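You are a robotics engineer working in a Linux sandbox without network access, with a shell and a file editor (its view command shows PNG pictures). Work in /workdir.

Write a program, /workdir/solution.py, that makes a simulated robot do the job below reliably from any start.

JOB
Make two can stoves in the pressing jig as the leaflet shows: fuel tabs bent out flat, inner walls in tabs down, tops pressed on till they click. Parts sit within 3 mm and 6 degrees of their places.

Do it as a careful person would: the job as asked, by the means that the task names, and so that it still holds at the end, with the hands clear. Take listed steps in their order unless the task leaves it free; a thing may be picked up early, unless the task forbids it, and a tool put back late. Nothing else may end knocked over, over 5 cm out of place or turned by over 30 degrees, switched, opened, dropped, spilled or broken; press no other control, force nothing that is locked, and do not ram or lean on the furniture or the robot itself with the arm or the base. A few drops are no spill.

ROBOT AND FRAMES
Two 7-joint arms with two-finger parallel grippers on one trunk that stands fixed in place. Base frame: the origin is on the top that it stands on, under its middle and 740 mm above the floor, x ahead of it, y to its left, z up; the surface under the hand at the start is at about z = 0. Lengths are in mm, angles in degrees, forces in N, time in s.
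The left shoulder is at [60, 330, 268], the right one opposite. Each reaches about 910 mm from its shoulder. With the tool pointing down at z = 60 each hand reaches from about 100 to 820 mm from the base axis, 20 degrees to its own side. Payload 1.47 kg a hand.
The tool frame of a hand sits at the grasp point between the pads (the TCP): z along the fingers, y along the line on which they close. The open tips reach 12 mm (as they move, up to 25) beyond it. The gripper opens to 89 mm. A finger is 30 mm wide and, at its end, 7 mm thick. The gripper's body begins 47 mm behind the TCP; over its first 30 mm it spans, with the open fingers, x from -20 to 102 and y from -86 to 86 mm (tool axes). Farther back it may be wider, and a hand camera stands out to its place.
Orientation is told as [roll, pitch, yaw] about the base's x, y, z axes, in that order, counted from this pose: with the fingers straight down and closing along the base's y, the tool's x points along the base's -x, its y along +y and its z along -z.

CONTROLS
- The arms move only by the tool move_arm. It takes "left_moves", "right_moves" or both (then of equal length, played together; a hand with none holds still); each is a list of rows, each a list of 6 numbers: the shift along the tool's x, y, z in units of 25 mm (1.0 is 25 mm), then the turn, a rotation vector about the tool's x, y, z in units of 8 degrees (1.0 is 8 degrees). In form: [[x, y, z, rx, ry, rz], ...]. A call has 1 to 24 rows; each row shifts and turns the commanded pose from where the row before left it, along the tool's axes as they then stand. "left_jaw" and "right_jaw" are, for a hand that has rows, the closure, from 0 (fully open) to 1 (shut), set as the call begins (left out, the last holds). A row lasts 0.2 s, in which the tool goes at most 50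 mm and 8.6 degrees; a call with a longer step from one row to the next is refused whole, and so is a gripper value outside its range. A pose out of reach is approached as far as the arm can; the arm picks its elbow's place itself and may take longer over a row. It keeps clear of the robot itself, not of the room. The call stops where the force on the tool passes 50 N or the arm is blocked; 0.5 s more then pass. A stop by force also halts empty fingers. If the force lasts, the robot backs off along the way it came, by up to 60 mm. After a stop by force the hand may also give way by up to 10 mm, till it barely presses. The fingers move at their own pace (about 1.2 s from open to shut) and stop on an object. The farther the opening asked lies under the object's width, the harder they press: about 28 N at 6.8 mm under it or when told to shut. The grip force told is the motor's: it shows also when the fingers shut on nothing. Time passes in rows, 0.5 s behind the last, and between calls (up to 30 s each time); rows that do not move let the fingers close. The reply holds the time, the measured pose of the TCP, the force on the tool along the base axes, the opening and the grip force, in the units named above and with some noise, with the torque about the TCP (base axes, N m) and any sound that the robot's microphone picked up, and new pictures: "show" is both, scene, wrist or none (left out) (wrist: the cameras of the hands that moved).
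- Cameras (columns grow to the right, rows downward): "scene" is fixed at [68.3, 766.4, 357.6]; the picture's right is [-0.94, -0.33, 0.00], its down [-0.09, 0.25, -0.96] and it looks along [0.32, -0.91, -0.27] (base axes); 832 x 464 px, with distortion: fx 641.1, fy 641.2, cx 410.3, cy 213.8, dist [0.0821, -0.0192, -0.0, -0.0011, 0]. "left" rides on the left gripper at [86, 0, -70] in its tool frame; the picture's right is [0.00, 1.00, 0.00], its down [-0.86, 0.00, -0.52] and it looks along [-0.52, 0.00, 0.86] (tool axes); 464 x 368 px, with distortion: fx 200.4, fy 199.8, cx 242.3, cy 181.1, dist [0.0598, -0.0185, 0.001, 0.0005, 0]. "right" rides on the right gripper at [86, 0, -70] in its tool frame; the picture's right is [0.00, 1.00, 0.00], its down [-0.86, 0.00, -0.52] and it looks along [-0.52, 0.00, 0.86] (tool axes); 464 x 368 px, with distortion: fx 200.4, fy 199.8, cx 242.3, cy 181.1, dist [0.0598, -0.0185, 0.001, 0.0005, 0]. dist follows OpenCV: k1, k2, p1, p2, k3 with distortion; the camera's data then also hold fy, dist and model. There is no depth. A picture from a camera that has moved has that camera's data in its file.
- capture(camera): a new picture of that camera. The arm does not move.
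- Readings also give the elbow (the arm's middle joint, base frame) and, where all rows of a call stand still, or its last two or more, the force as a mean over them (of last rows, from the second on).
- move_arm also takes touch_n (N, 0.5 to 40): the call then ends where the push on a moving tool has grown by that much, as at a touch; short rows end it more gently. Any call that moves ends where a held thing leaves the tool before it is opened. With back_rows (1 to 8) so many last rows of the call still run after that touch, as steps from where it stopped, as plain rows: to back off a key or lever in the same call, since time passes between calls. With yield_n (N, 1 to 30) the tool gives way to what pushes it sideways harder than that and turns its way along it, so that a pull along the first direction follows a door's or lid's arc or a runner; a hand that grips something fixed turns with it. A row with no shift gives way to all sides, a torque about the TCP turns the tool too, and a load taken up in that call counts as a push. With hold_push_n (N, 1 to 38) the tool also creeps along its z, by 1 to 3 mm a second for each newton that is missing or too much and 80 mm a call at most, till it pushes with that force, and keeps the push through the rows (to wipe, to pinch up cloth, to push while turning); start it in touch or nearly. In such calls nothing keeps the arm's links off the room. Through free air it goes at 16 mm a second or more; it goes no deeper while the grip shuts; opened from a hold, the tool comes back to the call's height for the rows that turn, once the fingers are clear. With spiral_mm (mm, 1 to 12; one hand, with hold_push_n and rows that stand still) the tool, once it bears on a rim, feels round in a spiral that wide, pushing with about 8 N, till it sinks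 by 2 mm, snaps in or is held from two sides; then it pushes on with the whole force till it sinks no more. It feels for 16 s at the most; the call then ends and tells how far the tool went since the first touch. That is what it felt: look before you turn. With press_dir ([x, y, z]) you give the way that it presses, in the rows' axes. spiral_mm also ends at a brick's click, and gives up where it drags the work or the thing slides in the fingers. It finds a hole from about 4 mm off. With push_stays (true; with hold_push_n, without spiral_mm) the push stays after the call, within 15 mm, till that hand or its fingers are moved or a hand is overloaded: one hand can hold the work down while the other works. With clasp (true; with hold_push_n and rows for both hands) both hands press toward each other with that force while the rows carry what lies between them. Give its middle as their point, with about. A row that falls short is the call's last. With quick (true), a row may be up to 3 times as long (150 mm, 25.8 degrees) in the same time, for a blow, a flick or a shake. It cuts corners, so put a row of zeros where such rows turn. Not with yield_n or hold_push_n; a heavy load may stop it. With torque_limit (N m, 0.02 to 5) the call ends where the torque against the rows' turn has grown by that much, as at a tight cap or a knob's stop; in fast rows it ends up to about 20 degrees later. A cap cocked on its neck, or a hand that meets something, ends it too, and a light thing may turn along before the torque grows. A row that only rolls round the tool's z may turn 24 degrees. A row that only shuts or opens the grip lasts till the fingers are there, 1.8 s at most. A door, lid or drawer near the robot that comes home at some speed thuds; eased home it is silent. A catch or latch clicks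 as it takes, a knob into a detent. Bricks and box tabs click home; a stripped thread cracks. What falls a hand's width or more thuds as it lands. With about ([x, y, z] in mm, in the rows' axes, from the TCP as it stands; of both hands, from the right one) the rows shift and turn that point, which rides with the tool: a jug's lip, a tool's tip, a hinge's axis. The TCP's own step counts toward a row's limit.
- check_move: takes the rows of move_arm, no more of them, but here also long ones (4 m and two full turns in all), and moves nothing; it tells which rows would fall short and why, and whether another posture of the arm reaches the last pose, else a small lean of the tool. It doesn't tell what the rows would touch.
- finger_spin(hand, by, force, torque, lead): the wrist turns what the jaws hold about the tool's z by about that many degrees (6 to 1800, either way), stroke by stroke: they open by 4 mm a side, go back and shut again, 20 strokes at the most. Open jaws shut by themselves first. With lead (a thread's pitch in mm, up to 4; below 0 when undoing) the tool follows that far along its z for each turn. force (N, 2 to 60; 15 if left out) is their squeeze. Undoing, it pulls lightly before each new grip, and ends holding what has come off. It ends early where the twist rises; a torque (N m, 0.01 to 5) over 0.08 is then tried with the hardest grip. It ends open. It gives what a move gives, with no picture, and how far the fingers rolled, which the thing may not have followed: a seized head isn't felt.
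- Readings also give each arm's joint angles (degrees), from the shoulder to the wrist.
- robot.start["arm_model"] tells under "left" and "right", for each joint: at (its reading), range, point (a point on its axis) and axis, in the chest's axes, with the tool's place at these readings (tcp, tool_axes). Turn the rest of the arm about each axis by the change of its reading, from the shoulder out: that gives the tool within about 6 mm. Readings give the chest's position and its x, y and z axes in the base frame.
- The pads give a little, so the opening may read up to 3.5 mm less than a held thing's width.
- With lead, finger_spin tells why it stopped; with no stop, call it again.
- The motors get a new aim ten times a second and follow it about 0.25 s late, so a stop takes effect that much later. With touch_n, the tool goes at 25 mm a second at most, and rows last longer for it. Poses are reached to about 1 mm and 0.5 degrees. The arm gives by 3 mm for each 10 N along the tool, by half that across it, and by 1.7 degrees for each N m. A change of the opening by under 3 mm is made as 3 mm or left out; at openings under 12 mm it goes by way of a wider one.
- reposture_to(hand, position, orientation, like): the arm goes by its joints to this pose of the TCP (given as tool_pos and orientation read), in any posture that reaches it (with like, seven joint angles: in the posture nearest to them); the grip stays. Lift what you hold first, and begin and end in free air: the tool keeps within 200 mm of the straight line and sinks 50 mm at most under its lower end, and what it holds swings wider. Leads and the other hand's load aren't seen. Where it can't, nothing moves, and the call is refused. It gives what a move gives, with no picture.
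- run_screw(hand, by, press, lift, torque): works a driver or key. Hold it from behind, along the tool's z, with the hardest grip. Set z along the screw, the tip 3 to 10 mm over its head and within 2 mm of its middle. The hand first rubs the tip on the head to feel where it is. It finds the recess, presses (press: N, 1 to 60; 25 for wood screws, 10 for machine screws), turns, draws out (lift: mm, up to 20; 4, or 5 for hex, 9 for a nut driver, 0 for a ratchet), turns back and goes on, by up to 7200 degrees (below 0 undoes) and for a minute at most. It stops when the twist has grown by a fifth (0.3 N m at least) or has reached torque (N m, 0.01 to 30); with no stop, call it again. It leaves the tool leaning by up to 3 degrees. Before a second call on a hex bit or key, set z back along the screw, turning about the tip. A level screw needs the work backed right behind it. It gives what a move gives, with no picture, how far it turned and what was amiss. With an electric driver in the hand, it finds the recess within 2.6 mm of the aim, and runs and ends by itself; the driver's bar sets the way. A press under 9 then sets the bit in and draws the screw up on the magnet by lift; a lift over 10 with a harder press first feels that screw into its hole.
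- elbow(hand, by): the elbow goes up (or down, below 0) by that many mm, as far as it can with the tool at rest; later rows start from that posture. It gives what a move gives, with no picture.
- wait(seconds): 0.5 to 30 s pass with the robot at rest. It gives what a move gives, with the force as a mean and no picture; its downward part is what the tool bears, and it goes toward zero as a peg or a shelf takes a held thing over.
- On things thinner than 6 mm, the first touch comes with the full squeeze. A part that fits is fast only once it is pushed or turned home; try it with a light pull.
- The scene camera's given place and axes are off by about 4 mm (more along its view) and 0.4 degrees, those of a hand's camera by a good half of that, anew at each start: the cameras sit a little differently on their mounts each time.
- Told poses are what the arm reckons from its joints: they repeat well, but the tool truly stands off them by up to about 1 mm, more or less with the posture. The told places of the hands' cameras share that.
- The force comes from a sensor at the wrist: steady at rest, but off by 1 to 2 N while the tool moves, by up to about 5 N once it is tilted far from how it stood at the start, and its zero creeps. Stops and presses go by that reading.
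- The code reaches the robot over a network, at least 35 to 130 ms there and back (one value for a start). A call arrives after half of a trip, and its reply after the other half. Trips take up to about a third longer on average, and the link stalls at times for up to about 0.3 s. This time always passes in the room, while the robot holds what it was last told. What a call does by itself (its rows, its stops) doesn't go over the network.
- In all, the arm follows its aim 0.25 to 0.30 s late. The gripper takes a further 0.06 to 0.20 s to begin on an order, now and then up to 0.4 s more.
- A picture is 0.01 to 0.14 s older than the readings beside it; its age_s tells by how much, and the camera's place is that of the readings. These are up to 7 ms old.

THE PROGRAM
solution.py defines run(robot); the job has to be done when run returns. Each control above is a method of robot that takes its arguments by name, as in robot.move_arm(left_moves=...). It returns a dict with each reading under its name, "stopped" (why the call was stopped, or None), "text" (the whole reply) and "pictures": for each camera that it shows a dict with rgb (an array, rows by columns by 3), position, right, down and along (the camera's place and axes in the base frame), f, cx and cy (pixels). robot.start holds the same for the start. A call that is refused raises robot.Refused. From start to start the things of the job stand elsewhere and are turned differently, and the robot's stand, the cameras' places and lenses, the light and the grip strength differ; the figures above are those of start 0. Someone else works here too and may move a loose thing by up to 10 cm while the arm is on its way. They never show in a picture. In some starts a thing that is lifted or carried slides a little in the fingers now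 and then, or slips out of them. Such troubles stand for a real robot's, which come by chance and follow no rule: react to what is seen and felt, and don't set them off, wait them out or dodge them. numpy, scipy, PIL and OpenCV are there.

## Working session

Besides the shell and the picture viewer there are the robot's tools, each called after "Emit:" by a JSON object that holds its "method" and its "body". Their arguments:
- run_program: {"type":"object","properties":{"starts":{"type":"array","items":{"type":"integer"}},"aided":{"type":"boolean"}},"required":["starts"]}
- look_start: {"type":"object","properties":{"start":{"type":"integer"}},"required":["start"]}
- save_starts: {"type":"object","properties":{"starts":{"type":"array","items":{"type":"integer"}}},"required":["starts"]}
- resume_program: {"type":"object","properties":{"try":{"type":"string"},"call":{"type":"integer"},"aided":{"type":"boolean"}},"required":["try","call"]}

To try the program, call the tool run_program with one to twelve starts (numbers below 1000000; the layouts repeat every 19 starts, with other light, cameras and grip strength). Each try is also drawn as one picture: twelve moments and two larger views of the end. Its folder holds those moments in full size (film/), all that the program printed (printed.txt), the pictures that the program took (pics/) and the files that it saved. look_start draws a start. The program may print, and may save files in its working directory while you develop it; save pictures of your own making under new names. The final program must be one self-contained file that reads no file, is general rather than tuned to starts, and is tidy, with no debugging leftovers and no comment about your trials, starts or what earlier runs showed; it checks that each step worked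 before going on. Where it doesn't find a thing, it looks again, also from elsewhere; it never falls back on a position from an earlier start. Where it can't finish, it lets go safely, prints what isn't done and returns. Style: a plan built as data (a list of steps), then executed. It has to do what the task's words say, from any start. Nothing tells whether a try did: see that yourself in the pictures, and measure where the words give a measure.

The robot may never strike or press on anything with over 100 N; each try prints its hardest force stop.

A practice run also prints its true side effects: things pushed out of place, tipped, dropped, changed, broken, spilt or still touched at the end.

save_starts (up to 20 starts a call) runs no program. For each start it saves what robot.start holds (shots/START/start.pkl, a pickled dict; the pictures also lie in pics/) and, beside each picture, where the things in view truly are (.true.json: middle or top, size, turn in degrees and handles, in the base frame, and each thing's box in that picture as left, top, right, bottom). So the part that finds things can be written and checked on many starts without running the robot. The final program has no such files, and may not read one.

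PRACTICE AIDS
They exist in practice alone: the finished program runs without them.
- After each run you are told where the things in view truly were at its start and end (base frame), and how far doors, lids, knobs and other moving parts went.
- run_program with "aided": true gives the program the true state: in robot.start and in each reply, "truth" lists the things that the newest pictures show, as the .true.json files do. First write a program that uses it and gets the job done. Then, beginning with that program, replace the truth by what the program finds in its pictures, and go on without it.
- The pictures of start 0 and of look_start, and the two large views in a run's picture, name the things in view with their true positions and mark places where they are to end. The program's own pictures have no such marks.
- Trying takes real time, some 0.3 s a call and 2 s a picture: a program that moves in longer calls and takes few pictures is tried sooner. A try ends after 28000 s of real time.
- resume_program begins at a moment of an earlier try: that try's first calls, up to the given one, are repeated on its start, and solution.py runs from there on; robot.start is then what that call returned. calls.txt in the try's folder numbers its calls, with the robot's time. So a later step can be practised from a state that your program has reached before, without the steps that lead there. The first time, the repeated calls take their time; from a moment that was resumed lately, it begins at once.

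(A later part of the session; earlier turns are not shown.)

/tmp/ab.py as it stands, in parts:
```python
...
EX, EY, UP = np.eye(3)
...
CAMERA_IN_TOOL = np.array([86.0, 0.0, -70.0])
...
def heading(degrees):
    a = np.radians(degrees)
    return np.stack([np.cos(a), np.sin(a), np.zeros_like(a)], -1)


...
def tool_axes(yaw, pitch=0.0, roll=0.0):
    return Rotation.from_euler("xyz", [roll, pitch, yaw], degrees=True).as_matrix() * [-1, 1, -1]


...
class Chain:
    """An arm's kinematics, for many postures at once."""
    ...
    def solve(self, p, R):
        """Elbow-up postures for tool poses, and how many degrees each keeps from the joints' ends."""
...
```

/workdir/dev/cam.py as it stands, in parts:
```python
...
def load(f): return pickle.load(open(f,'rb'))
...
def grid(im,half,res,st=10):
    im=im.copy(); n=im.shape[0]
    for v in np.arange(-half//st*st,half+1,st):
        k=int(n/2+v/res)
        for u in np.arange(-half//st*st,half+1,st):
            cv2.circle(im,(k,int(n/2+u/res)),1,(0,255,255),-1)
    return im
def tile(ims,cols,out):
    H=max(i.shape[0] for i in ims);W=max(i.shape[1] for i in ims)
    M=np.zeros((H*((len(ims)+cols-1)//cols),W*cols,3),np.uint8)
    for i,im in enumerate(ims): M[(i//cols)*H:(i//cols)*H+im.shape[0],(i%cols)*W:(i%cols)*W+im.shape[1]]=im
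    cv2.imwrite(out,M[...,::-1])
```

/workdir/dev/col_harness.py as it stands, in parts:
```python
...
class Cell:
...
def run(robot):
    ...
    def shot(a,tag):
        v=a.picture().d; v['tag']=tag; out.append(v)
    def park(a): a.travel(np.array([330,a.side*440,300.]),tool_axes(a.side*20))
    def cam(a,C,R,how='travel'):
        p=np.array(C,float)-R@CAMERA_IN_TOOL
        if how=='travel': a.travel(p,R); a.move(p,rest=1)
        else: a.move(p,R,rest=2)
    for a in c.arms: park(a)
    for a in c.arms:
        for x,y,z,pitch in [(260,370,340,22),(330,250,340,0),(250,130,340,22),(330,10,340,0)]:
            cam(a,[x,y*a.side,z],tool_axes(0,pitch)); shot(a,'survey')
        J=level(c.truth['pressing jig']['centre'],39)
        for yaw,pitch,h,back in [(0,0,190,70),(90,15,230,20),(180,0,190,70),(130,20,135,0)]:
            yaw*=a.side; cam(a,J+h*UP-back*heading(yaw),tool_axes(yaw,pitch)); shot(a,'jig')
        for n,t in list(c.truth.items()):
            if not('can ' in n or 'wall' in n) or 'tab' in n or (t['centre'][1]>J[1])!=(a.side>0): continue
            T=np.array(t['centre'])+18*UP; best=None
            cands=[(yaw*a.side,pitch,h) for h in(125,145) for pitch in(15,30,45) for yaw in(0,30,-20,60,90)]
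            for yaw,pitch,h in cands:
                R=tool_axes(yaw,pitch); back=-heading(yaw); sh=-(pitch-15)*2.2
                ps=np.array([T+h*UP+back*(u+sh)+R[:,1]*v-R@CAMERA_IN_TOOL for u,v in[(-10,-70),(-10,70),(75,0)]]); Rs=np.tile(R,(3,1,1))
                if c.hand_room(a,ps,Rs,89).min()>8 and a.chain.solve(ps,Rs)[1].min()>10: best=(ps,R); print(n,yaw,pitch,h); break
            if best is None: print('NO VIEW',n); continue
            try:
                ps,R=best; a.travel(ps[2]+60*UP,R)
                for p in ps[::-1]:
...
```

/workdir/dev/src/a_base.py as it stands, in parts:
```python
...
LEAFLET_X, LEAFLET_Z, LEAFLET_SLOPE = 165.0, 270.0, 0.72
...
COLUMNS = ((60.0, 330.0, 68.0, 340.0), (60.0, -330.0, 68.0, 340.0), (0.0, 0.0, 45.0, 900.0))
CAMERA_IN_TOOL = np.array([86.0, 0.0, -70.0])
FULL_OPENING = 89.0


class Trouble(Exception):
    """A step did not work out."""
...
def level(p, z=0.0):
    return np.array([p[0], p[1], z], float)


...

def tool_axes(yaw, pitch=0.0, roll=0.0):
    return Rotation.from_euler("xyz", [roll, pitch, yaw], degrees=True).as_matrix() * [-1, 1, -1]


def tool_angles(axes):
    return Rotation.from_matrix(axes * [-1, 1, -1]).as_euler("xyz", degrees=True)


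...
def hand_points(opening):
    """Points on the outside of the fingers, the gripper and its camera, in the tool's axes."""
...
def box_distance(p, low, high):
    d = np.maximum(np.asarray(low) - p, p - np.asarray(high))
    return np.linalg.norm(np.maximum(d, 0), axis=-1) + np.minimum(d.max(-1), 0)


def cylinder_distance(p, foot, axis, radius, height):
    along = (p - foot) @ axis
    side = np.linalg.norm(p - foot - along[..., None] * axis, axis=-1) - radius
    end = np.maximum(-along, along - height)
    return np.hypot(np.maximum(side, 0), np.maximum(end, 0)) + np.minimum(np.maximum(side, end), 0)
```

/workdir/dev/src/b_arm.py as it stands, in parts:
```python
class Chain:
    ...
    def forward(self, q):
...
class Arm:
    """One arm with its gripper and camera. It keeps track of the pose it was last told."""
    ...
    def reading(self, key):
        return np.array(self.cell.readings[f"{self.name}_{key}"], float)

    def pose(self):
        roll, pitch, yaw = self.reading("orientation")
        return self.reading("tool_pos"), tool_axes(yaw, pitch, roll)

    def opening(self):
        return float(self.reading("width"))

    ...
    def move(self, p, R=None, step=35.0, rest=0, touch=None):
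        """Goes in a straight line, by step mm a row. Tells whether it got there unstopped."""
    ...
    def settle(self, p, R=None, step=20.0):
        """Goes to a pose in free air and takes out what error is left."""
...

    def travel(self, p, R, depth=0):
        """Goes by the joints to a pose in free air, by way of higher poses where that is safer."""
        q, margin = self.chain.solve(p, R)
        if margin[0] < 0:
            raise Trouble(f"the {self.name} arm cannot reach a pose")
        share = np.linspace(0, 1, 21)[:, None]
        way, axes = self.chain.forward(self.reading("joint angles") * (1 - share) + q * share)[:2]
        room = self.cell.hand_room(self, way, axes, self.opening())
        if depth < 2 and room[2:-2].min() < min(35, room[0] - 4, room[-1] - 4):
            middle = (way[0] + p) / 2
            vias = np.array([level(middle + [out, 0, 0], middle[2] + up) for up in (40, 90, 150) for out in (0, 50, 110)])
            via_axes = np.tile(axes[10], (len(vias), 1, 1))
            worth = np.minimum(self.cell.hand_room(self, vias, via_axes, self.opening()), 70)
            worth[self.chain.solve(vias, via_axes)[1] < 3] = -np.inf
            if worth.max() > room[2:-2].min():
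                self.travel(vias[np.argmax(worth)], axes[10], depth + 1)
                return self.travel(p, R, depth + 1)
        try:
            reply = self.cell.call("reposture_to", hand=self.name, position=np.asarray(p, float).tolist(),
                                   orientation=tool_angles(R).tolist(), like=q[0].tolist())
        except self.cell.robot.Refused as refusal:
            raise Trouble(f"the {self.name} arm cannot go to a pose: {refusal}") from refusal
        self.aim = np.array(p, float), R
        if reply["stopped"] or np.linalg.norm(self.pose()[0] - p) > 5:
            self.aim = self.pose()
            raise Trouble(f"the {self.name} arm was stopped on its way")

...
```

```bash
cd /workdir/dev && cat src/a_base.py src/b_arm.py > /tmp/ab.py && cat >> /tmp/ab.py <<'E'
import pickle,time
s=pickle.load(open('/workdir/shots/1/start.pkl','rb'))
print(s.keys())
for n,side in(('left',1),('right',-1)):
    ch=Chain(s['arm_model'][n],s['chest position'],side)
    print(ch.range.T)
    for p,y in(((338,-102,150),184),((365,85,150),30),((330,440,300),20),((330,440,300),60),((330,440,300),-20),((330,440,300),0)):
        p=np.array(p,float)*[1,side,1]
        t=time.time();q,m=ch.solve(p,tool_axes(y*side)); print(n,p,y,q.round(),m,round(time.time()-t,3))
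E
python3 /tmp/ab.py; python3 -c "
import json;print(json.dumps(json.load(open('/workdir/shots/1/pics/000_scene.true.json')),indent=0)[:3000])" | tr -d '\n' 
```

```text
dict_keys(['stopped', 'text', 'clock', 'left_tool_pos', 'left_orientation', 'left_contact_force', 'left_moment', 'left_width', 'left_finger_force', 'left_joint angles', 'left_elbow', 'right_tool_pos', 'right_orientation', 'right_contact_force', 'right_moment', 'right_width', 'right_finger_force', 'right_joint angles', 'right_elbow', 'chest position', 'chest axes', 'pictures', 'arm_model'])
[[-175. -116. -175.   -3. -175.  -95. -175.]
 [ 175.  118.  175.  181.  175.  178.  175.]]
left [ 338. -102.  150.] 184 [[ 57.  13.   0. 114.   0.  53.  61.]] [67.04960522] 0.009
left [365.  85. 150.] 30 [[  39.   -9.    0.  140.    0.   49. -111.]] [40.74268057] 0.007
left [330. 440. 300.] 20 [[-22. -37.   0. 138.   0.  79. 178.]] [-2.82786284] 0.007
left [330. 440. 300.] 60 [[ -22.  -37.    0.  138.    0.   79. -142.]] [32.82805191] 0.007
left [330. 440. 300.] -20 [[-22. -37.   0. 138.   0.  79. 138.]] [37.17187981] 0.007
left [330. 440. 300.] 0 [[-22. -37.   0. 138.   0.  79. 158.]] [17.17206146] 0.007
[[-175. -116. -175.   -3. -175.  -95. -175.]
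 [ 175.  118.  175.  181.  175.  178.  175.]]
right [338. 102. 150.] 184 [[ 57.  13.   0. 114.  -0.  53.  61.]] [67.03315194] 0.007
right [365. -85. 150.] 30 [[  39.   -9.    0.  140.   -0.   49. -111.]] [40.74032454] 0.007
right [ 330. -440.  300.] 20 [[-22. -37.   0. 138.   0.  79. 178.]] [-2.82529232] 0.007
right [ 330. -440.  300.] 60 [[ -22.  -37.    0.  138.    0.   79. -142.]] [32.81886225] 0.007
right [ 330. -440.  300.] -20 [[-22. -37.   0. 138.   0.  79. 138.]] [37.16709084] 0.007
right [ 330. -440.  300.] 0 [[-22. -37.   0. 138.   0.  79. 158.]] [17.17081775] 0.007
{"time_s": 0.0,"things": [{"name": "green can bottom","centre": [441.0,-251.0,23.0],"size": [60.0,60.0,27.0],"yaw": -166.0,"tilt": 0,"foot_top_z": [9.0,36.0],"box": [388,221,416,242]},{"name": "green inner wall","centre": [265.0,85.0,27.0],"size": [43.0,43.0,36.0],"yaw": 90.0,"tilt": 0,"foot_top_z": [9.0,45.0],"box": [422,314,449,349]},{"name": "yellow can bottom","centre": [439.0,-84.0,23.0],"size": [60.0,60.0,27.0],"yaw": -2.0,"tilt": 0,"foot_top_z": [9.0,36.0],"box": [356,255,388,281]},{"name": "yellow inner wall","centre": [265.0,-295.0,27.0],"size": [43.0,43.0,36.0],"yaw": 90.0,"tilt": 0,"foot_top_z": [9.0,45.0],"box": [478,221,500,245]},{"name": "green can top","centre": [345.0,169.0,27.0],"size": [57.0,57.0,35.0],"yaw": 165.0,"tilt": 0,"foot_top_z": [9.0,44.0],"box": [347,333,387,373]},{"name": "yellow can top","centre": [335.0,-405.0,27.0],"size": [57.0,57.0,35.0],"yaw": -90.0,"tilt": 0,"foot_top_z": [9.0,44.0],"box": [456,197,482,221]},{"name": "three dot green fuel tab","centre": [257.0,105.0,42.0],"handles": [[257.0,106.0,43.0]],"moves": "turns","axis": [-0.93,-0.37,0.0],"pivot": [258.0,104.0,39.0],"now": 25.0,"shut_open": [0.0,90.0]},{"name": "one dot green fuel tab","centre": [251.0,68.0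,42.0],"handles": [[251.0,68.0,43.0]],"moves": "turns","axis": [0.78,-0.62,0.0],"pivot": [252.0,69.0,39.0],"now": 25.0,"shut_open": [0.0,90.0]},{"name": "one dot yellow fuel tab","centre": [252.0,-312.0,42.0],"handles": [[251.0,-312.0,43.0]],"moves": "turns","axis": [0.78,-0.62,0.0],"pivot": [252.0,-311.0,39.0],"now": 25.0,"shut_open": [0.0,90.0]},{"name": "pressing jig","centre": [335.0,-105.0,24.0],"size": [250.0,110.0,30.0],"yaw": -90.0,"tilt": 0,"foot_top_z": [9.0,39.0],"box": [376,232,475,316]},{"name": "stove leaflet","centre": [611.0,-79.0,133.0],"size": [420.0,193.0,265.0],"yaw": -91.0,"tilt": 0,"foot_top_z": [0.0,265.0],"box": [174,105,377,334]},{"name": "stove making board","centre": [335.0,-105.0,15.0],"size": [740.0,300.0,29.0],"yaw": -90.0,"tilt": 0,"foot_top_z": [0.0,29.0],"box": [250,193,541,435]}]}
```

```bash
cd /workdir/dev && python3 - <<'E'
s=open('col_harness.py').read()
s=s.replace("tool_axes(a.side*20))","tool_axes(a.side*50))")
s=s.replace("""for x,y,z,pitch in [(260,370,340,22),(330,250,340,0),(250,130,340,22),(330,10,340,0)]:
            cam(a,[x,y*a.side,z],tool_axes(0,pitch)); shot(a,'survey')""","""for x,y,z,yaw,pitch in [(270,380,340,35,25),(330,260,340,5,0),(250,130,340,0,25),(330,10,340,0,0)]:
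            cam(a,[x,y*a.side,z],tool_axes(yaw*a.side,pitch)); shot(a,'survey')""")
s=s.replace("for yaw in(0,30,-20,60,90)]","for yaw in(0,30,-20,60,90,120)]")
s=s.replace("[(0,0,190,70),(90,15,230,20)","[(10,0,190,70),(90,15,230,20)")
open('col_harness.py','w').write(s)
E
cat src/a_base.py src/b_arm.py > /tmp/ab.py && cat >> /tmp/ab.py <<'E'
import pickle,time
s=pickle.load(open('/workdir/shots/1/start.pkl','rb'))
ch=Chain(s['arm_model']['left'],s['chest position'],1)
for x,y,z,yaw,pitch in [(270,380,340,35,25),(330,260,340,5,0),(250,130,340,0,25),(330,10,340,0,0)]:
    R=tool_axes(yaw,pitch); p=np.array([x,y,z])-R@CAMERA_IN_TOOL
    q,m=ch.solve(p,R); print(p.round(),q.round(),m)
for J in ([285,155,39],[285,-155,39],[335,155,39],[335,-155,39]):
  for yaw,pitch,h,back in [(10,0,190,70),(90,15,230,20),(180,0,190,70),(130,20,135,0)]:
    R=tool_axes(yaw,pitch); p=np.array(J)+h*UP-back*heading(yaw)-R@CAMERA_IN_TOOL
    q,m=ch.solve(p,R); print(p.round(),q.round(),m)
E
python3 /tmp/ab.py; cat src/a_base.py src/b_arm.py col_harness.py > ../solution.py
```

```text
[310. 408. 240.] [[ -22.  -20.    0.  134.    5.   91. -168.]] [6.59060923]
[416. 267. 270.] [[  10.  -23.    0.  132.    0.   70. -165.]] [9.97135953]
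[298. 130. 240.] [[  30.  -14.    0.  128.   12.   87. -153.]] [22.39659673]
[416.  10. 270.] [[  42.    0.    0.  110.    0.   70. -138.]] [36.96141751]
[301. 158. 159.] [[  36.  -30.    0.  157.    0.   53. -134.]] [24.33825727]
[285. 200. 179.] [[ 19. -47.   0. 165.  17.  58. -79.]] [15.81956129]
[269. 155. 159.] [[ 40. -36.   0. 160.   0.  56.  40.]] [20.51494647]
[248. 199.  79.] [[  32.  -60.    0. -168.   12.   30.  -28.]] [-164.76956918]
[ 301. -152.  159.] [[  63.   17.    0.  107.    0.   56. -107.]] [68.47959474]
[ 285. -110.  179.] [[ 61.  -0.   0. 130.  12.  38. -38.]] [51.14165865]
[ 269. -155.  159.] [[ 67.  15.   0. 110.   0.  55.  67.]] [71.22320915]
[ 248. -111.   79.] [[ 66.   9.   0. 142. -27.  12.  41.]] [39.40103952]
[351. 158. 159.] [[  31.  -20.    0.  149.    0.   51. -139.]] [31.58065512]
[335. 200. 179.] [[ 16. -34.   0. 158.  18.  54. -84.]] [23.39747701]
[319. 155. 159.] [[ 34. -26.   0. 154.   0.  52.  34.]] [27.14273922]
[298. 199.  79.] [[  30.  -35.    0. -178.   27.   15.  -45.]] [-175.0749896]
[ 351. -152.  159.] [[  59.   21.    0.  101.    0.   58. -111.]] [63.92232144]
[ 335. -110.  179.] [[ 55.   5.   0. 124.  13.  40. -44.]] [57.1286622]
[ 319. -155.  159.] [[ 62.  19.   0. 104.   0.  57.  62.]] [76.76126273]
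[ 298. -111.   79.] [[ 61.  12.   0. 138. -19.  11.  29.]] [42.94282099]
```

Emit:
{"method": "run_program", "body": {"starts": [2,5], "aided": true}}

```text
start 2: the program crashed; ended at 94 s after 80 calls; force stops 0; side effects: none; picture: runs/024_start2/film.png
truly, at the start (base frame, mm): green can bottom middle [440.0, -101.0, 23.0], turned -13.0 degrees; green inner wall middle [199.0, 26.0, 27.0], turned 81.0 degrees; yellow can bottom middle [444.0, 5.0, 23.0], turned -169.0 degrees; yellow inner wall middle [194.0, -329.0, 27.0], turned -177.0 degrees; green can top middle [319.0, 274.0, 18.0], turned -155.0 degrees; yellow can top middle [335.0, -455.0, 27.0], turned -90.0 degrees; stove leaflet middle [604.0, -136.0, 133.0], turned -92.0 degrees; pressing jig middle [335.0, -155.0, 24.0], turned -90.0 degrees; stove making board middle [335.0, -155.0, 15.0], turned -90.0 degrees; two dot green fuel tab middle [220.0, 20.0, 42.0], turned to 25.0 degrees (shut 0.0, open 90.0); checked dish towel middle [636.0, 302.0, 24.0], its own corners [[645.0, 170.0, 1.0], [587.0, 269.0, 1.0], [707.0, 418.0, 1.0], [688.0, 262.0, 14.0]], 19% lying open
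truly, at the end (base frame, mm): green can bottom middle [440.0, -101.0, 23.0], turned -13.0 degrees; green inner wall middle [199.0, 26.0, 27.0], turned 81.0 degrees; yellow can bottom middle [444.0, 5.0, 23.0], turned -169.0 degrees; yellow inner wall middle [194.0, -329.0, 27.0], turned -177.0 degrees; green can top middle [319.0, 274.0, 18.0], turned -155.0 degrees; yellow can top middle [335.0, -455.0, 27.0], turned -90.0 degrees; pressing jig middle [335.0, -155.0, 24.0], turned -90.0 degrees; stove making board middle [335.0, -155.0, 15.0], turned -90.0 degrees; two dot green fuel tab middle [220.0, 20.0, 42.0], turned to 25.0 degrees (shut 0.0, open 90.0); three dot yellow fuel tab middle [174.0, -338.0, 42.0], turned to 25.0 degrees (shut 0.0, open 90.0); three dot green fuel tab middle [194.0, 47.0, 42.0], turned to 25.0 degrees (shut 0.0, open 90.0); stove leaflet middle [609.0, -138.0, 133.0], turned -92.0 degrees; checked dish towel middle [636.0, 302.0, 24.0], its own corners [[645.0, 170.0, 1.0], [587.0, 269.0, 1.0], [707.0, 418.0, 1.0], [688.0, 262.0, 14.0]], 19% lying open
truly, parts that move: two dot green fuel tab turns from 0 (shut) to 90 (open) degrees: 25 at the start, 25 to 25 on the way, 25 at the end; one dot green fuel tab turns from 0 (shut) to 90 (open) degrees: 25 at the start, 25 to 25 on the way, 25 at the end; three dot yellow fuel tab turns from 0 (shut) to 90 (open) degrees: 25 at the start, 25 to 25 on the way, 25 at the end; three dot green fuel tab turns from 0 (shut) to 90 (open) degrees: 25 at the start, 25 to 25 on the way, 25 at the end; two dot yellow fuel tab turns from 0 (shut) to 90 (open) degrees: 25 at the start, 25 to 25 on the way, 25 at the end; one dot yellow fuel tab turns from 0 (shut) to 90 (open) degrees: 25 at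 the start, 25 to 25 on the way, 25 at the end
green can bottom 0 15 125
green inner wall 0 15 125
yellow can bottom 0 15 125
green can top 60 15 145
Traceback (most recent call last):
  File "solution.py", line 300, in run
    yaw*=a.side; cam(a,J+h*UP-back*heading(yaw),tool_axes(yaw,pitch)); shot(a,'jig')
                 ~~~^^^^^^^^^^^^^^^^^^^^^^^^^^^^^^^^^^^^^^^^^^^^^^^^^
  File "solution.py", line 292, in cam
    if how=='travel': a.travel(p,R); a.move(p,rest=1)
                      ~~~~~~~~^^^^^
  File "solution.py", line 239, in travel
    raise Trouble(f"the {self.name} arm cannot reach a pose")
<run_path>.Trouble: the right arm cannot reach a pose

start 5: the program ran to its end; ended at 83 s after 76 calls; force stops 0; side effects: none; picture: runs/024_start5/film.png
truly, at the start (base frame, mm): green can bottom middle [398.0, -53.0, 23.0], turned 162.0 degrees; green inner wall middle [150.0, 186.0, 27.0], turned -72.0 degrees; yellow can bottom middle [319.0, 171.0, 23.0], turned -14.0 degrees; yellow inner wall middle [125.0, -198.0, 24.0], turned 132.0 degrees; green can top middle [264.0, 321.0, 27.0], turned 37.0 degrees; yellow can top middle [285.0, -305.0, 27.0], turned -90.0 degrees; stove leaflet middle [555.0, -37.0, 133.0], turned -88.0 degrees; pressing jig middle [285.0, -5.0, 24.0], turned -90.0 degrees; stove making board middle [285.0, -5.0, 15.0], turned -90.0 degrees; three dot green fuel tab middle [164.0, 169.0, 42.0], turned to 25.0 degrees (shut 0.0, open 90.0); checked dish towel middle [586.0, 452.0, 24.0], its own corners [[595.0, 320.0, 1.0], [537.0, 419.0, 1.0], [657.0, 568.0, 1.0], [638.0, 411.0, 14.0]], 19% lying open; one dot yellow fuel tab middle [122.0, -220.0, 39.0], turned to 25.0 degrees (shut 0.0, open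 90.0)
truly, at the end (base frame, mm): green can bottom middle [398.0, -53.0, 23.0], turned 162.0 degrees; yellow can bottom middle [319.0, 171.0, 23.0], turned -14.0 degrees; yellow inner wall middle [125.0, -198.0, 24.0], turned 132.0 degrees; green can top middle [264.0, 321.0, 27.0], turned 37.0 degrees; yellow can top middle [285.0, -305.0, 27.0], turned -90.0 degrees; green camp t-shirt middle [546.0, -435.0, 35.0], its own corners (two of the hem, then the upper outer ends) [[627.0, -439.0, 2.0], [551.0, -458.0, 1.0], [530.0, -336.0, 1.0], [607.0, -508.0, 3.0]], the middle of its top edge [454.0, -383.0, 2.0], 17% lying open; checked dish towel middle [586.0, 452.0, 24.0], its own corners [[595.0, 320.0, 1.0], [537.0, 419.0, 1.0], [657.0, 568.0, 1.0], [638.0, 411.0, 14.0]], 19% lying open; one dot yellow fuel tab middle [122.0, -220.0, 39.0], turned to 25.0 degrees (shut 0.0, open 90.0)
truly, parts that move: three dot green fuel tab turns from 0 (shut) to 90 (open) degrees: 25 at the start, 25 to 25 on the way, 25 at the end; one dot yellow fuel tab turns from 0 (shut) to 90 (open) degrees: 25 at the start, 25 to 25 on the way, 25 at the end; one dot green fuel tab turns from 0 (shut) to 90 (open) degrees: 25 at the start, 25 to 25 on the way, 25 at the end; two dot green fuel tab turns from 0 (shut) to 90 (open) degrees: 25 at the start, 25 to 25 on the way, 25 at the end; two dot yellow fuel tab turns from 0 (shut) to 90 (open) degrees: 25 at the start, 25 to 25 on the way, 25 at the end; three dot yellow fuel tab turns from 0 (shut) to 90 (open) degrees: 25 at the start, 25 to 25 on the way, 25 at the end
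NO VIEW green inner wall
yellow can bottom 30 15 125
NO VIEW green can top
green can bottom 0 15 125
NO VIEW yellow inner wall
yellow can top -60 15 125
83.3 1.092445303
............................................................................................................................................................................................................................................................................................................................................................................................................................................................................................................................................................................................................................................................................................................................................................................................................................................................................................................................................................................................................................................................................................................................................................................................................................................................................................................................................................................................................................................................................................................................................................
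```

```bash
cd /workdir/dev && python3 - <<'E'
import cam,pickle
d=cam.load('/workdir/runs/024_start5/views.pkl')
print([(v['arm'],v['tag']) for v in d['views']])
cam.tile([v['pic']['rgb'] for v in d['views'] if v['tag'] in('survey','jig')],4,'/workdir/pics/t.png')
cam.tile([v['pic']['rgb'] for v in d['views'] if v['tag'] not in('survey','jig')],3,'/workdir/pics/t2.png')
E
```

```text
[('left', 'survey'), ('left', 'survey'), ('left', 'survey'), ('left', 'survey'), ('left', 'jig'), ('left', 'jig'), ('left', 'jig'), ('left', 'jig'), ('left', 'yellow can bottom'), ('left', 'yellow can bottom'), ('left', 'yellow can bottom'), ('right', 'survey'), ('right', 'survey'), ('right', 'survey'), ('right', 'survey'), ('right', 'jig'), ('right', 'jig'), ('right', 'jig'), ('right', 'jig'), ('right', 'green can bottom'), ('right', 'green can bottom'), ('right', 'green can bottom'), ('right', 'yellow can top'), ('right', 'yellow can top'), ('right', 'yellow can top')]
```

View /workdir/pics/t.png

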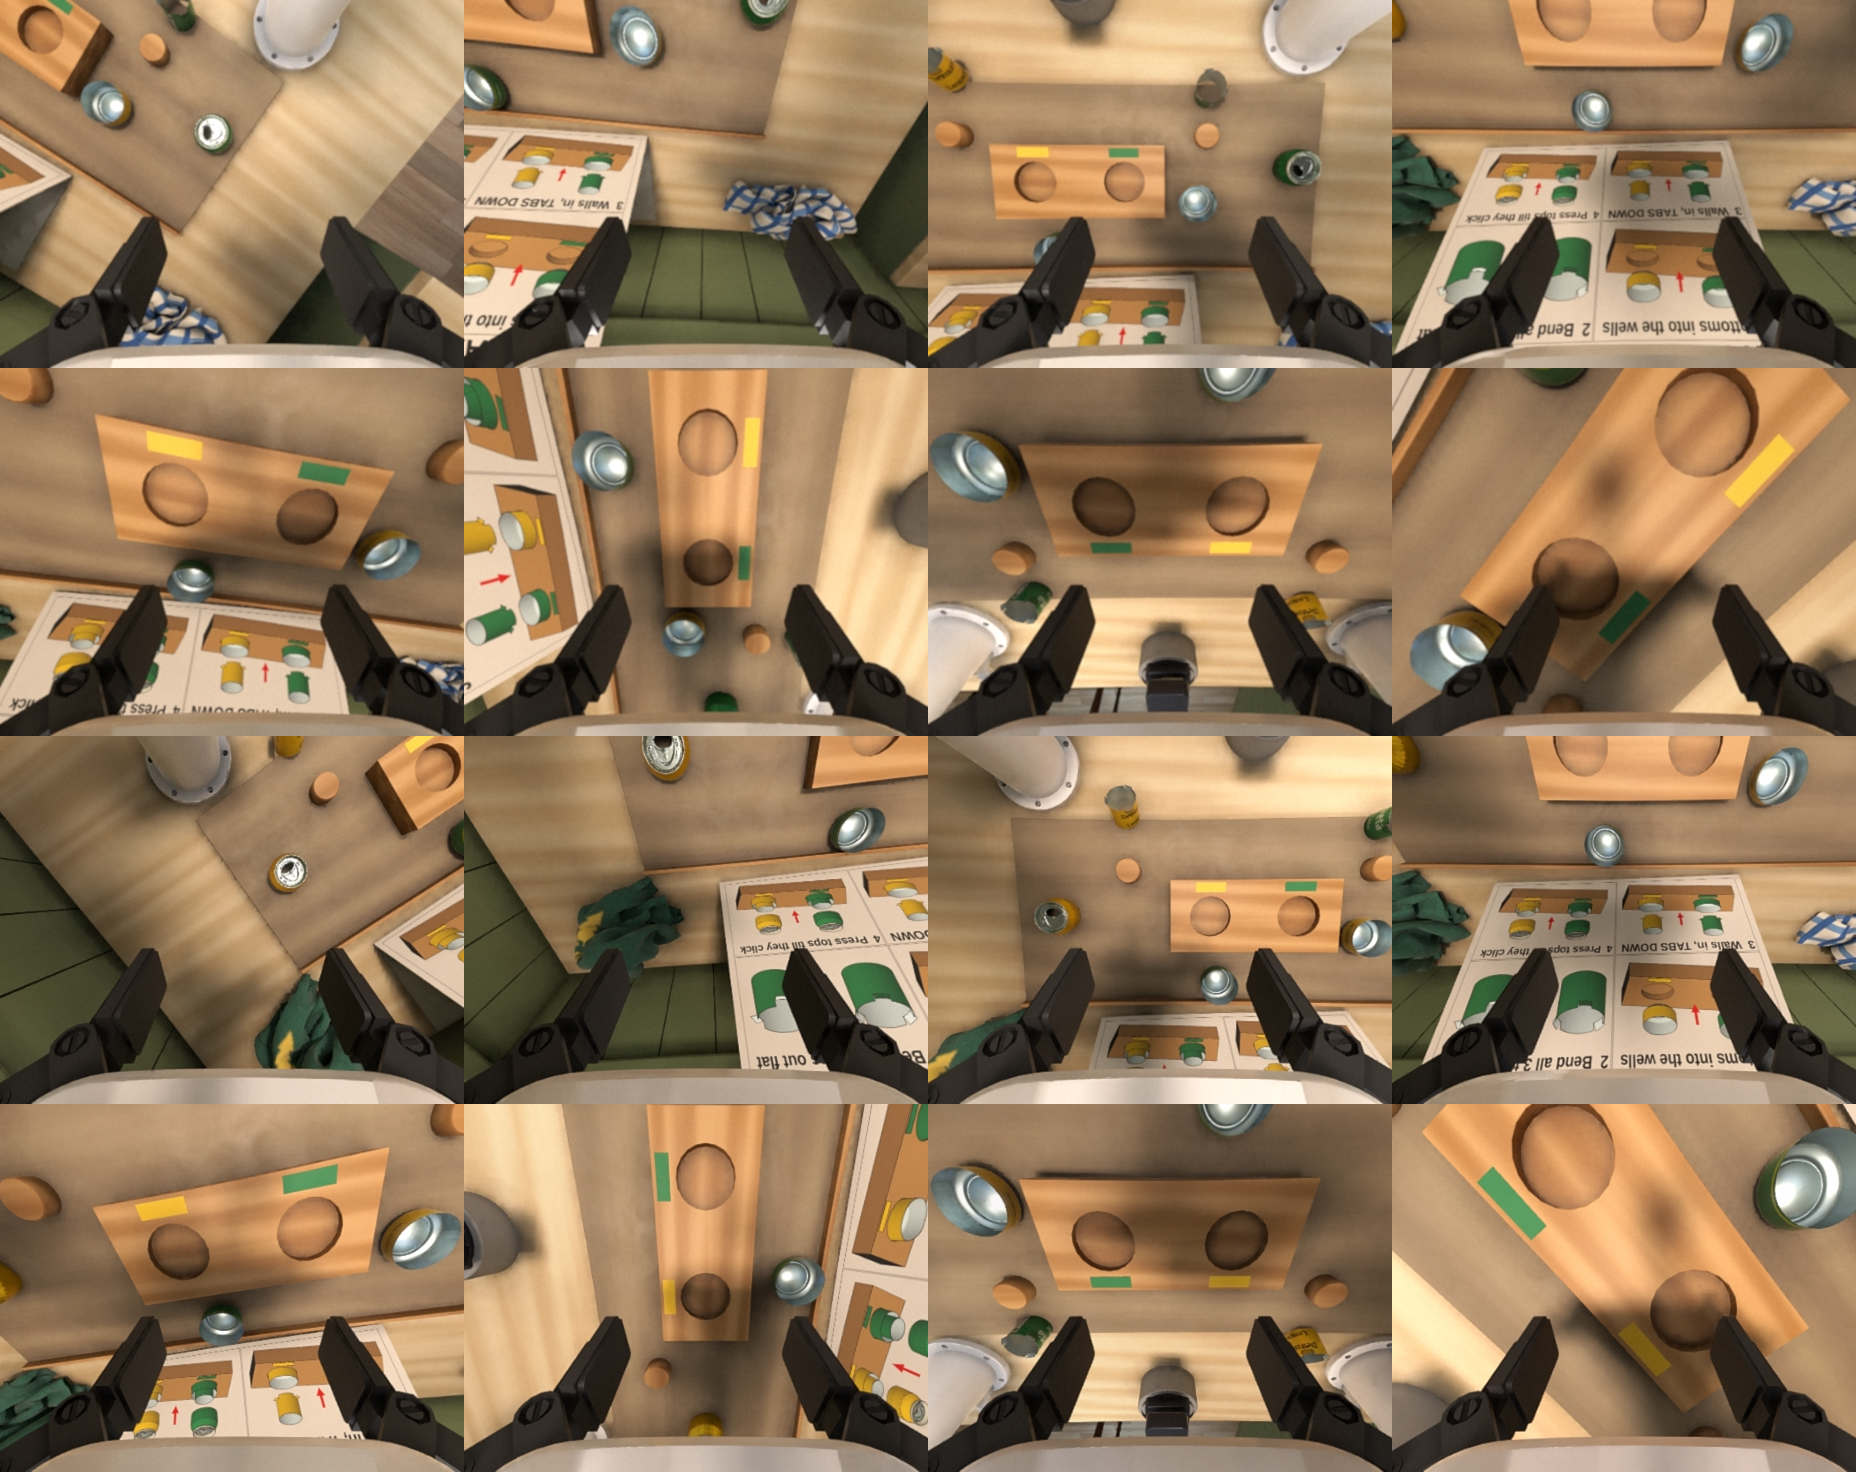

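View /workdir/pics/t2.png

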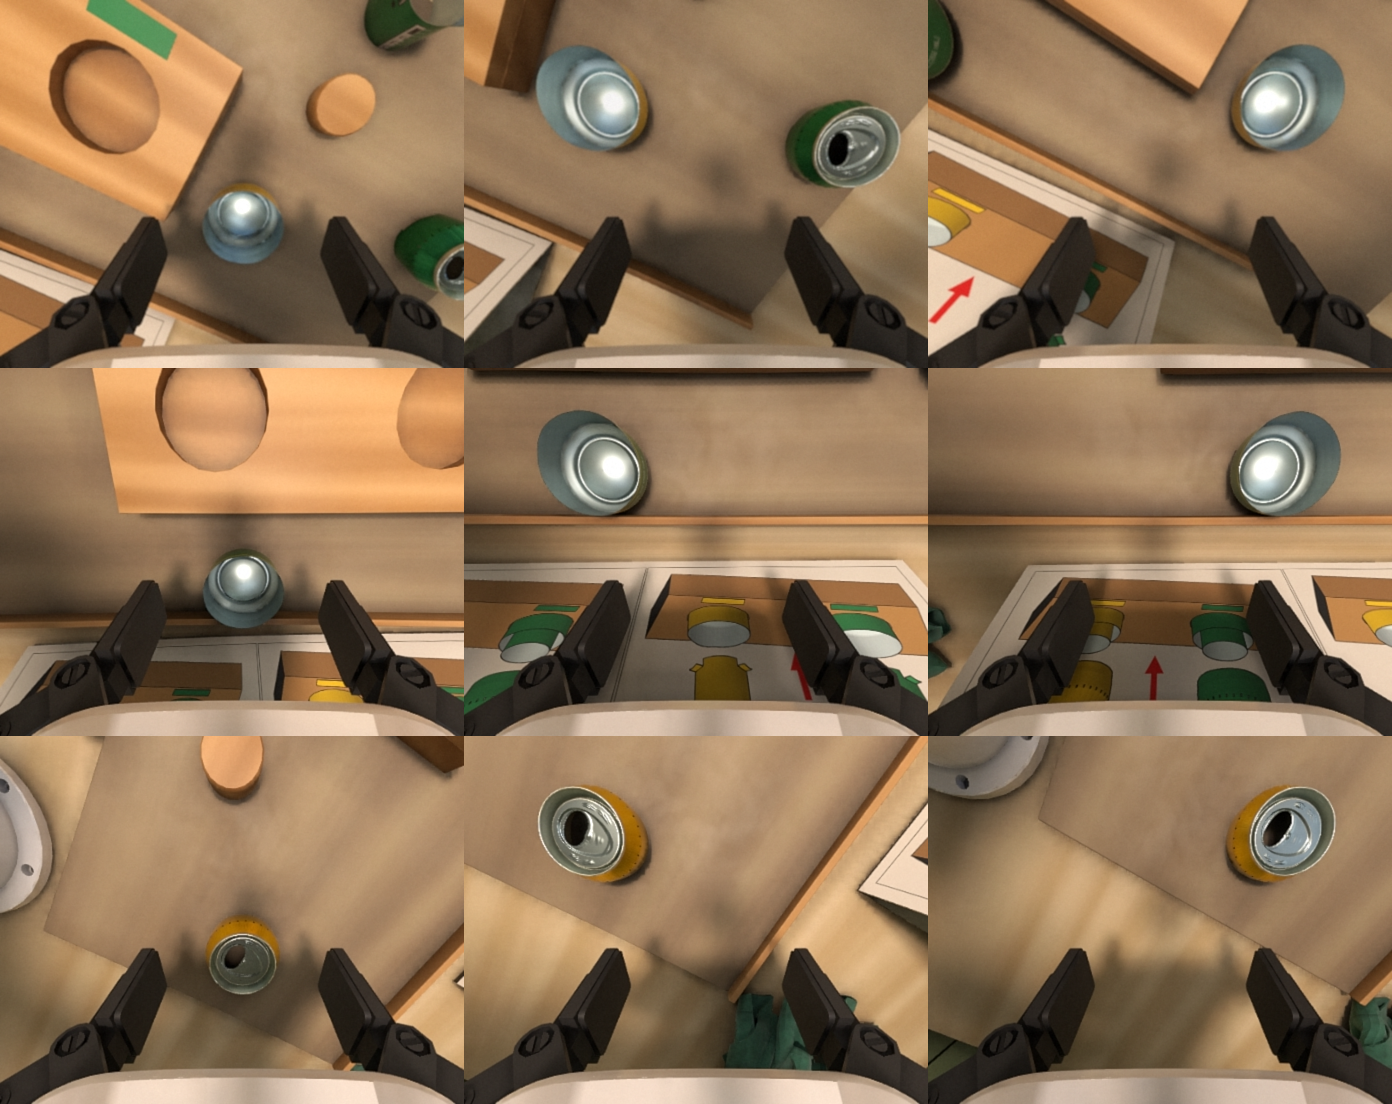

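```bash
cd /workdir/dev
python3 - <<'E'
s=open('src/b_arm.py').read()
old=s[s.index("    def travel(self"):]
new='''    def joint_way(self, q):
        """How far the joints have to turn to these postures."""
        return np.abs(q - self.reading("joint angles")).max(-1)

    def outline(self, opening):
        """Points on the hand and on what it holds, in the tool's axes."""
        points = hand_points(opening)
        if self.held is None:
            return points
        foot, axes = self.held.in_tool
        return np.vstack([points, foot + self.held.shape.rings(12).reshape(-1, 3) @ axes.T])

    def raised(self, p, R):
        """The places over these poses at which the hand passes over everything on the board."""
        lowest = p[..., 2] + (R[..., 2, :] @ self.outline(self.opening()).T).min(-1)
        return p + np.maximum(CRUISE_Z - lowest, 0)[..., None] * UP

    def ease(self, *poses):
        """How well the arm takes these lists of poses one after the other, and the first postures."""
        solved = [self.chain.solve(p, R) for p, R in poses]
        margin = np.min([m for _, m in solved], 0)
        for (a, _), (b, _) in zip(solved, solved[1:]):
            margin[np.abs(a - b).max(1) > 100] = -180
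        return margin, solved[0][0]

    def travel(self, p, R, depth=0):
        """Goes by the joints to a pose in free air, by way of higher poses where that is safer."""
        q, margin = self.chain.solve(p, R)
        if margin[0] < 0:
            raise Trouble(f"the {self.name} arm cannot reach a pose")
        share = np.linspace(0, 1, 21)[:, None]
        way, axes = self.chain.forward(self.reading("joint angles") * (1 - share) + q * share)[:2]
        outline = self.outline(self.opening())
        room = self.cell.room(self, way, axes, outline)
        if depth < 2 and room[2:-2].min() < min(25, room[0] - 4, room[-1] - 4):
            middle = (way[0] + p) / 2
            vias = np.array([middle + [out, 0, up] for up in (40, 90, 150) for out in (0, 50, 110)])
            via_axes = np.tile(axes[10], (len(vias), 1, 1))
            worth = np.minimum(self.cell.room(self, vias, via_axes, outline), 70)
            worth[self.chain.solve(vias, via_axes)[1] < 3] = -np.inf
            if worth.max() > room[2:-2].min():
                self.travel(vias[np.argmax(worth)], axes[10], depth + 1)
                return self.travel(p, R, depth + 1)
        try:
            reply = self.cell.call("reposture_to", hand=self.name, position=np.asarray(p, float).tolist(),
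                                   orientation=tool_angles(R).tolist(), like=q[0].tolist())
        except self.cell.robot.Refused as refusal:
            raise Trouble(f"the {self.name} arm cannot go to a pose: {refusal}") from refusal
        self.aim = np.array(p, float), R
        if reply["stopped"] or np.linalg.norm(self.pose()[0] - p) > 5:
            self.aim = self.pose()
            raise Trouble(f"the {self.name} arm was stopped on its way")

    def rise(self):
        above = self.raised(*self.aim)
        if above[2] > self.aim[0][2] + 3:
            self.move(above)

    def go(self, p, R):
        """Goes up, across and down to a pose in free air."""
        self.cell.make_way(self)
        self.rise()
        self.travel(self.raised(p, R), R)
        if not self.settle(p, R):
            raise Trouble(f"the {self.name} arm fell short of a pose")

    def park(self):
        place = np.array([320.0, self.side * 480.0, 330.0])
        if np.linalg.norm(self.aim[0] - place) > 10:
            self.rise()
            self.travel(place, tool_axes(self.side * 90))

    def viewpoints(self, target, count, distance, slants=(38, 25, 10)):
        """Tool poses from which the camera sees a point from well different sides, and their worth."""
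        yaw, slant, offset, far = grid(np.arange(0, 360, 15), slants, (-12, 6), (distance, distance + 35))
        R = tool_axes(yaw, CAMERA_SLANT + offset - slant)
        toward = np.cos(np.radians(slant))[:, None] * UP - np.sin(np.radians(slant))[:, None] * heading(yaw)
        p = target + far[:, None] * toward - R @ CAMERA_IN_TOOL
        margin, q = self.ease((self.raised(p, R), R), (p, R))
        sight = target + np.linspace(50, distance, 5)[:, None] * toward[:, None]
        usable = (margin > 6) & (self.cell.room(self, p, R, self.outline(FULL_OPENING)) > 14)
        usable &= self.cell.distance(sight, self).min(1) > 5
        worth = np.where(usable, slant - slants[0] - (far - distance) / 4 + np.minimum(margin, 25) / 5, -np.inf)
        apart, chosen, total = np.full(len(p), 55.0), [], 0.0
        posture = self.reading("joint angles")
        for _ in range(count):
            gain = worth + apart - np.abs(q - posture).max(1) / 60
            best = int(np.argmax(gain))
            chosen.append((p[best], R[best]))
            total, posture = total + gain[best], q[best]
            apart = np.minimum(apart, np.degrees(np.arccos(np.clip(toward @ toward[best], -1, 1))))
        return chosen, total

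    def picture(self):
        reply = self.cell.call("capture", camera=self.name)
        return View(reply["pictures"][self.name], self)


'''
s=s.replace(old,new)
open('src/b_arm.py','w').write(s)
s=open('src/a_base.py').read()
s=s.replace('''CAMERA_IN_TOOL = np.array([86.0, 0.0, -70.0])
FULL_OPENING = 89.0
''','''CAMERA_IN_TOOL, CAMERA_SLANT = np.array([86.0, 0.0, -70.0]), 31.0
FULL_OPENING = 89.0
CRUISE_Z = 100.0
''')
s=s.replace('''def tool_axes(yaw, pitch=0.0, roll=0.0):
    return Rotation.from_euler("xyz", [roll, pitch, yaw], degrees=True).as_matrix() * [-1, 1, -1]
''','''def grid(*ranges):
    """All combinations of the given values, as one flat array for each."""
    return [values.ravel() for values in np.meshgrid(*ranges, indexing="ij")]


def tool_axes(yaw, pitch=0.0, roll=0.0):
    angles = np.stack(np.broadcast_arrays(roll, pitch, yaw), -1)
    return Rotation.from_euler("xyz", angles, degrees=True).as_matrix() * [-1, 1, -1]
''')
open('src/a_base.py','w').write(s)
E
cat > col_harness.py <<'E'
import pickle, time
class View:
    def __init__(s,pic,arm): s.d={'pic':pic,'arm':arm.name,'pose':arm.pose(),'opening':arm.opening()}
class Cell:
    def __init__(s,robot):
        s.robot=robot; s.readings=robot.start; s.truth={}; s.note(robot.start); s.arms=[Arm(s,n) for n in('left','right')]
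    def note(s,r):
        for t in r.get('truth') or []: s.truth[t['name']]=t
    def call(s,name,**kw):
        r=getattr(s.robot,name)(**kw); s.note(r)
        if 'left_tool_pos' in r: s.readings=r
        if r.get('stopped'): print('STOP',name,r['stopped'])
        return r
    def make_way(s,arm):
        for a in s.arms:
            if a is not arm: a.park()
    def distance(s,P,arm):
        J=level(s.truth['pressing jig']['centre']); L=P-J
        d=P[...,2]-9
        d=np.minimum(d,box_distance(L,[-55,-125,0],[55,125,39]))
        d=np.minimum(d,np.maximum((LEAFLET_X+LEAFLET_SLOPE*L[...,2]-L[...,0])/np.hypot(1,LEAFLET_SLOPE),L[...,2]-LEAFLET_Z))
        for x,y,r,h in COLUMNS: d=np.minimum(d,cylinder_distance(P,np.array([x,y,0]),UP,r,h))
        for n,t in s.truth.items():
            if ('can ' in n or 'wall' in n) and 'tab' not in n: d=np.minimum(d,cylinder_distance(P,level(t['centre']),UP,30,46))
        o=[a for a in s.arms if a is not arm][0]; p,R=o.pose()
        return np.minimum(d,cylinder_distance(P,p+25*R[:,2],-R[:,2],110,300))
    def room(s,arm,p,R,outline):
        return s.distance(np.asarray(p)[:,None]+outline@np.swapaxes(R,1,2),arm).min(1)
def run(robot):
    c=Cell(robot); out=[]
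    def shot(a,tag):
        v=a.picture().d; v['tag']=tag; out.append(v)
    for a in c.arms: a.park()
    for a in c.arms:
        for x,y in [(330,400),(300,280),(290,160),(290,40)]:
            R=tool_axes(90*a.side,15); a.go(np.array([x,y*a.side,340.])-R@CAMERA_IN_TOOL,R); shot(a,'survey')
        J=level(c.truth['pressing jig']['centre'],39)
        for p,R in a.viewpoints(J,4,170,(25,10))[0]:
            a.go(p,R); shot(a,'jig')
        a.park()
    for n,t in list(c.truth.items()):
        if not('can ' in n or 'wall' in n) or 'tab' in n: continue
        T=np.array(t['centre'])+8*UP
        for a in c.arms: a.park()
        opts=[(a.viewpoints(T,3,125),a) for a in c.arms]
        (poses,w),a=max(opts,key=lambda o:o[0][1]+o[1].side*T[1]/20)
        print(n,a.name,[round(o[0][1]) if np.isfinite(o[0][1]) else None for o in opts])
        try:
            for p,R in poses: a.go(p,R); shot(a,n)
        except Trouble as e: print(n,e)
    for a in c.arms: a.park()
    pickle.dump({'views':out,'truth':c.truth},open('views.pkl','wb'))
    print(c.readings['clock'],time.process_time())
E
cat src/a_base.py src/b_arm.py col_harness.py > ../solution.py
```

```text
(no output)
```

Emit:
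{"method": "run_program", "body": {"starts": [2,5], "aided": true}}

```text
start 2: the program ran to its end; ended at 230 s after 153 calls; force stops 0; side effects: none; picture: runs/025_start2/film.png
truly, at the start (base frame, mm): green can bottom middle [440.0, -101.0, 23.0], turned -13.0 degrees; green inner wall middle [199.0, 26.0, 27.0], turned 81.0 degrees; yellow can bottom middle [444.0, 5.0, 23.0], turned -169.0 degrees; yellow inner wall middle [194.0, -329.0, 27.0], turned -177.0 degrees; green can top middle [319.0, 274.0, 18.0], turned -155.0 degrees; yellow can top middle [335.0, -455.0, 27.0], turned -90.0 degrees; stove leaflet middle [604.0, -136.0, 133.0], turned -92.0 degrees; pressing jig middle [335.0, -155.0, 24.0], turned -90.0 degrees; stove making board middle [335.0, -155.0, 15.0], turned -90.0 degrees; two dot green fuel tab middle [220.0, 20.0, 42.0], turned to 25.0 degrees (shut 0.0, open 90.0); checked dish towel middle [636.0, 302.0, 24.0], its own corners [[645.0, 170.0, 1.0], [587.0, 269.0, 1.0], [707.0, 418.0, 1.0], [688.0, 262.0, 14.0]], 19% lying open
truly, at the end (base frame, mm): green can bottom middle [440.0, -101.0, 23.0], turned -13.0 degrees; green inner wall middle [199.0, 26.0, 27.0], turned 81.0 degrees; yellow can bottom middle [398.0, 30.0, 23.0], turned -167.0 degrees; yellow inner wall middle [194.0, -329.0, 27.0], turned -177.0 degrees; green can top middle [319.0, 274.0, 18.0], turned -155.0 degrees; yellow can top middle [335.0, -455.0, 27.0], turned -90.0 degrees; three dot yellow fuel tab middle [174.0, -338.0, 42.0], turned to 25.0 degrees (shut 0.0, open 90.0); green camp t-shirt middle [596.0, -585.0, 35.0], its own corners (two of the hem, then the upper outer ends) [[677.0, -589.0, 2.0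], [601.0, -608.0, 1.0], [580.0, -486.0, 1.0], [657.0, -658.0, 3.0]], the middle of its top edge [504.0, -532.0, 2.0], 17% lying open; pressing jig middle [335.0, -155.0, 24.0], turned -90.0 degrees
truly, parts that move: two dot green fuel tab turns from 0 (shut) to 90 (open) degrees: 25 at the start, 25 to 25 on the way, 25 at the end; one dot green fuel tab turns from 0 (shut) to 90 (open) degrees: 25 at the start, 25 to 25 on the way, 25 at the end; three dot yellow fuel tab turns from 0 (shut) to 90 (open) degrees: 25 at the start, 25 to 25 on the way, 25 at the end; three dot green fuel tab turns from 0 (shut) to 90 (open) degrees: 25 at the start, 25 to 25 on the way, 25 at the end; two dot yellow fuel tab turns from 0 (shut) to 90 (open) degrees: 25 at the start, 25 to 25 on the way, 25 at the end; one dot yellow fuel tab turns from 0 (shut) to 90 (open) degrees: 25 at the start, 25 to 25 on the way, 25 at the end
green can bottom right [176, 176]
green inner wall left [175, 175]
yellow can bottom left [176, 176]
yellow inner wall left [131, 80]
yellow inner wall the left arm cannot go to a pose: it found no way there; nothing moved
green can top left [169, 175]
yellow can top right [-7, 175]
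230.0 3.021795755

start 5: the program ran to its end; ended at 171 s after 130 calls; force stops 0; side effects: none; picture: runs/025_start5/film.png
truly, at the start (base frame, mm): green can bottom middle [398.0, -53.0, 23.0], turned 162.0 degrees; green inner wall middle [150.0, 186.0, 27.0], turned -72.0 degrees; yellow can bottom middle [319.0, 171.0, 23.0], turned -14.0 degrees; yellow inner wall middle [125.0, -198.0, 24.0], turned 132.0 degrees; green can top middle [264.0, 321.0, 27.0], turned 37.0 degrees; yellow can top middle [285.0, -305.0, 27.0], turned -90.0 degrees; stove leaflet middle [555.0, -37.0, 133.0], turned -88.0 degrees; pressing jig middle [285.0, -5.0, 24.0], turned -90.0 degrees; stove making board middle [285.0, -5.0, 15.0], turned -90.0 degrees; three dot green fuel tab middle [164.0, 169.0, 42.0], turned to 25.0 degrees (shut 0.0, open 90.0); checked dish towel middle [586.0, 452.0, 24.0], its own corners [[595.0, 320.0, 1.0], [537.0, 419.0, 1.0], [657.0, 568.0, 1.0], [638.0, 411.0, 14.0]], 19% lying open; one dot yellow fuel tab middle [122.0, -220.0, 39.0], turned to 25.0 degrees (shut 0.0, open 90.0)
truly, at the end (base frame, mm): green can bottom middle [398.0, -53.0, 23.0], turned 162.0 degrees; yellow can bottom middle [319.0, 171.0, 23.0], turned -14.0 degrees; yellow inner wall middle [125.0, -198.0, 24.0], turned 132.0 degrees; green can top middle [363.0, 308.0, 27.0], turned 39.0 degrees; yellow can top middle [285.0, -305.0, 27.0], turned -90.0 degrees; green camp t-shirt middle [546.0, -435.0, 35.0], its own corners (two of the hem, then the upper outer ends) [[627.0, -439.0, 2.0], [551.0, -458.0, 1.0], [530.0, -336.0, 1.0], [607.0, -508.0, 3.0]], the middle of its top edge [454.0, -383.0, 2.0], 17% lying open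; checked dish towel middle [586.0, 452.0, 24.0], its own corners [[595.0, 320.0, 1.0], [537.0, 419.0, 1.0], [657.0, 568.0, 1.0], [638.0, 411.0, 14.0]], 19% lying open; one dot yellow fuel tab middle [122.0, -220.0, 39.0], turned to 25.0 degrees (shut 0.0, open 90.0)
truly, parts that move: three dot green fuel tab turns from 0 (shut) to 90 (open) degrees: 25 at the start, 25 to 25 on the way, 25 at the end; one dot yellow fuel tab turns from 0 (shut) to 90 (open) degrees: 25 at the start, 25 to 25 on the way, 25 at the end; two dot green fuel tab turns from 0 (shut) to 90 (open) degrees: 25 at the start, 25 to 25 on the way, 25 at the end; one dot green fuel tab turns from 0 (shut) to 90 (open) degrees: 25 at the start, 25 to 25 on the way, 25 at the end; three dot yellow fuel tab turns from 0 (shut) to 90 (open) degrees: 25 at the start, 25 to 25 on the way, 25 at the end; two dot yellow fuel tab turns from 0 (shut) to 90 (open) degrees: 25 at the start, 25 to 25 on the way, 25 at the end
green can bottom right [176, 176]
green inner wall right [138, 175]
green inner wall the right arm cannot go to a pose: it found no way there; nothing moved
yellow can bottom left [175, 174]
yellow inner wall left [151, 90]
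yellow inner wall the left arm cannot go to a pose: it found no way there; nothing moved
green can top left [151, 175]
yellow can top right [175, 155]
170.5 2.764260982
```

```bash
cd /workdir/runs; grep -n -i -B3 -A1 "refus\|no way" 025_start2/calls.txt 025_start5/calls.txt | cut -c1-330 | head -40; ls 025_start5 025_start5/film
```

```text
025_start5:
calls.txt
film
film.png
pics
printed.txt
solution.py
views.pkl

025_start5/film:
00_0s.png
01_11s.png
02_29s.png
03_42s.png
04_54s.png
05_68s.png
06_84s.png
07_98s.png
08_113s.png
09_131s.png
10_154s.png
11_171s.png
```

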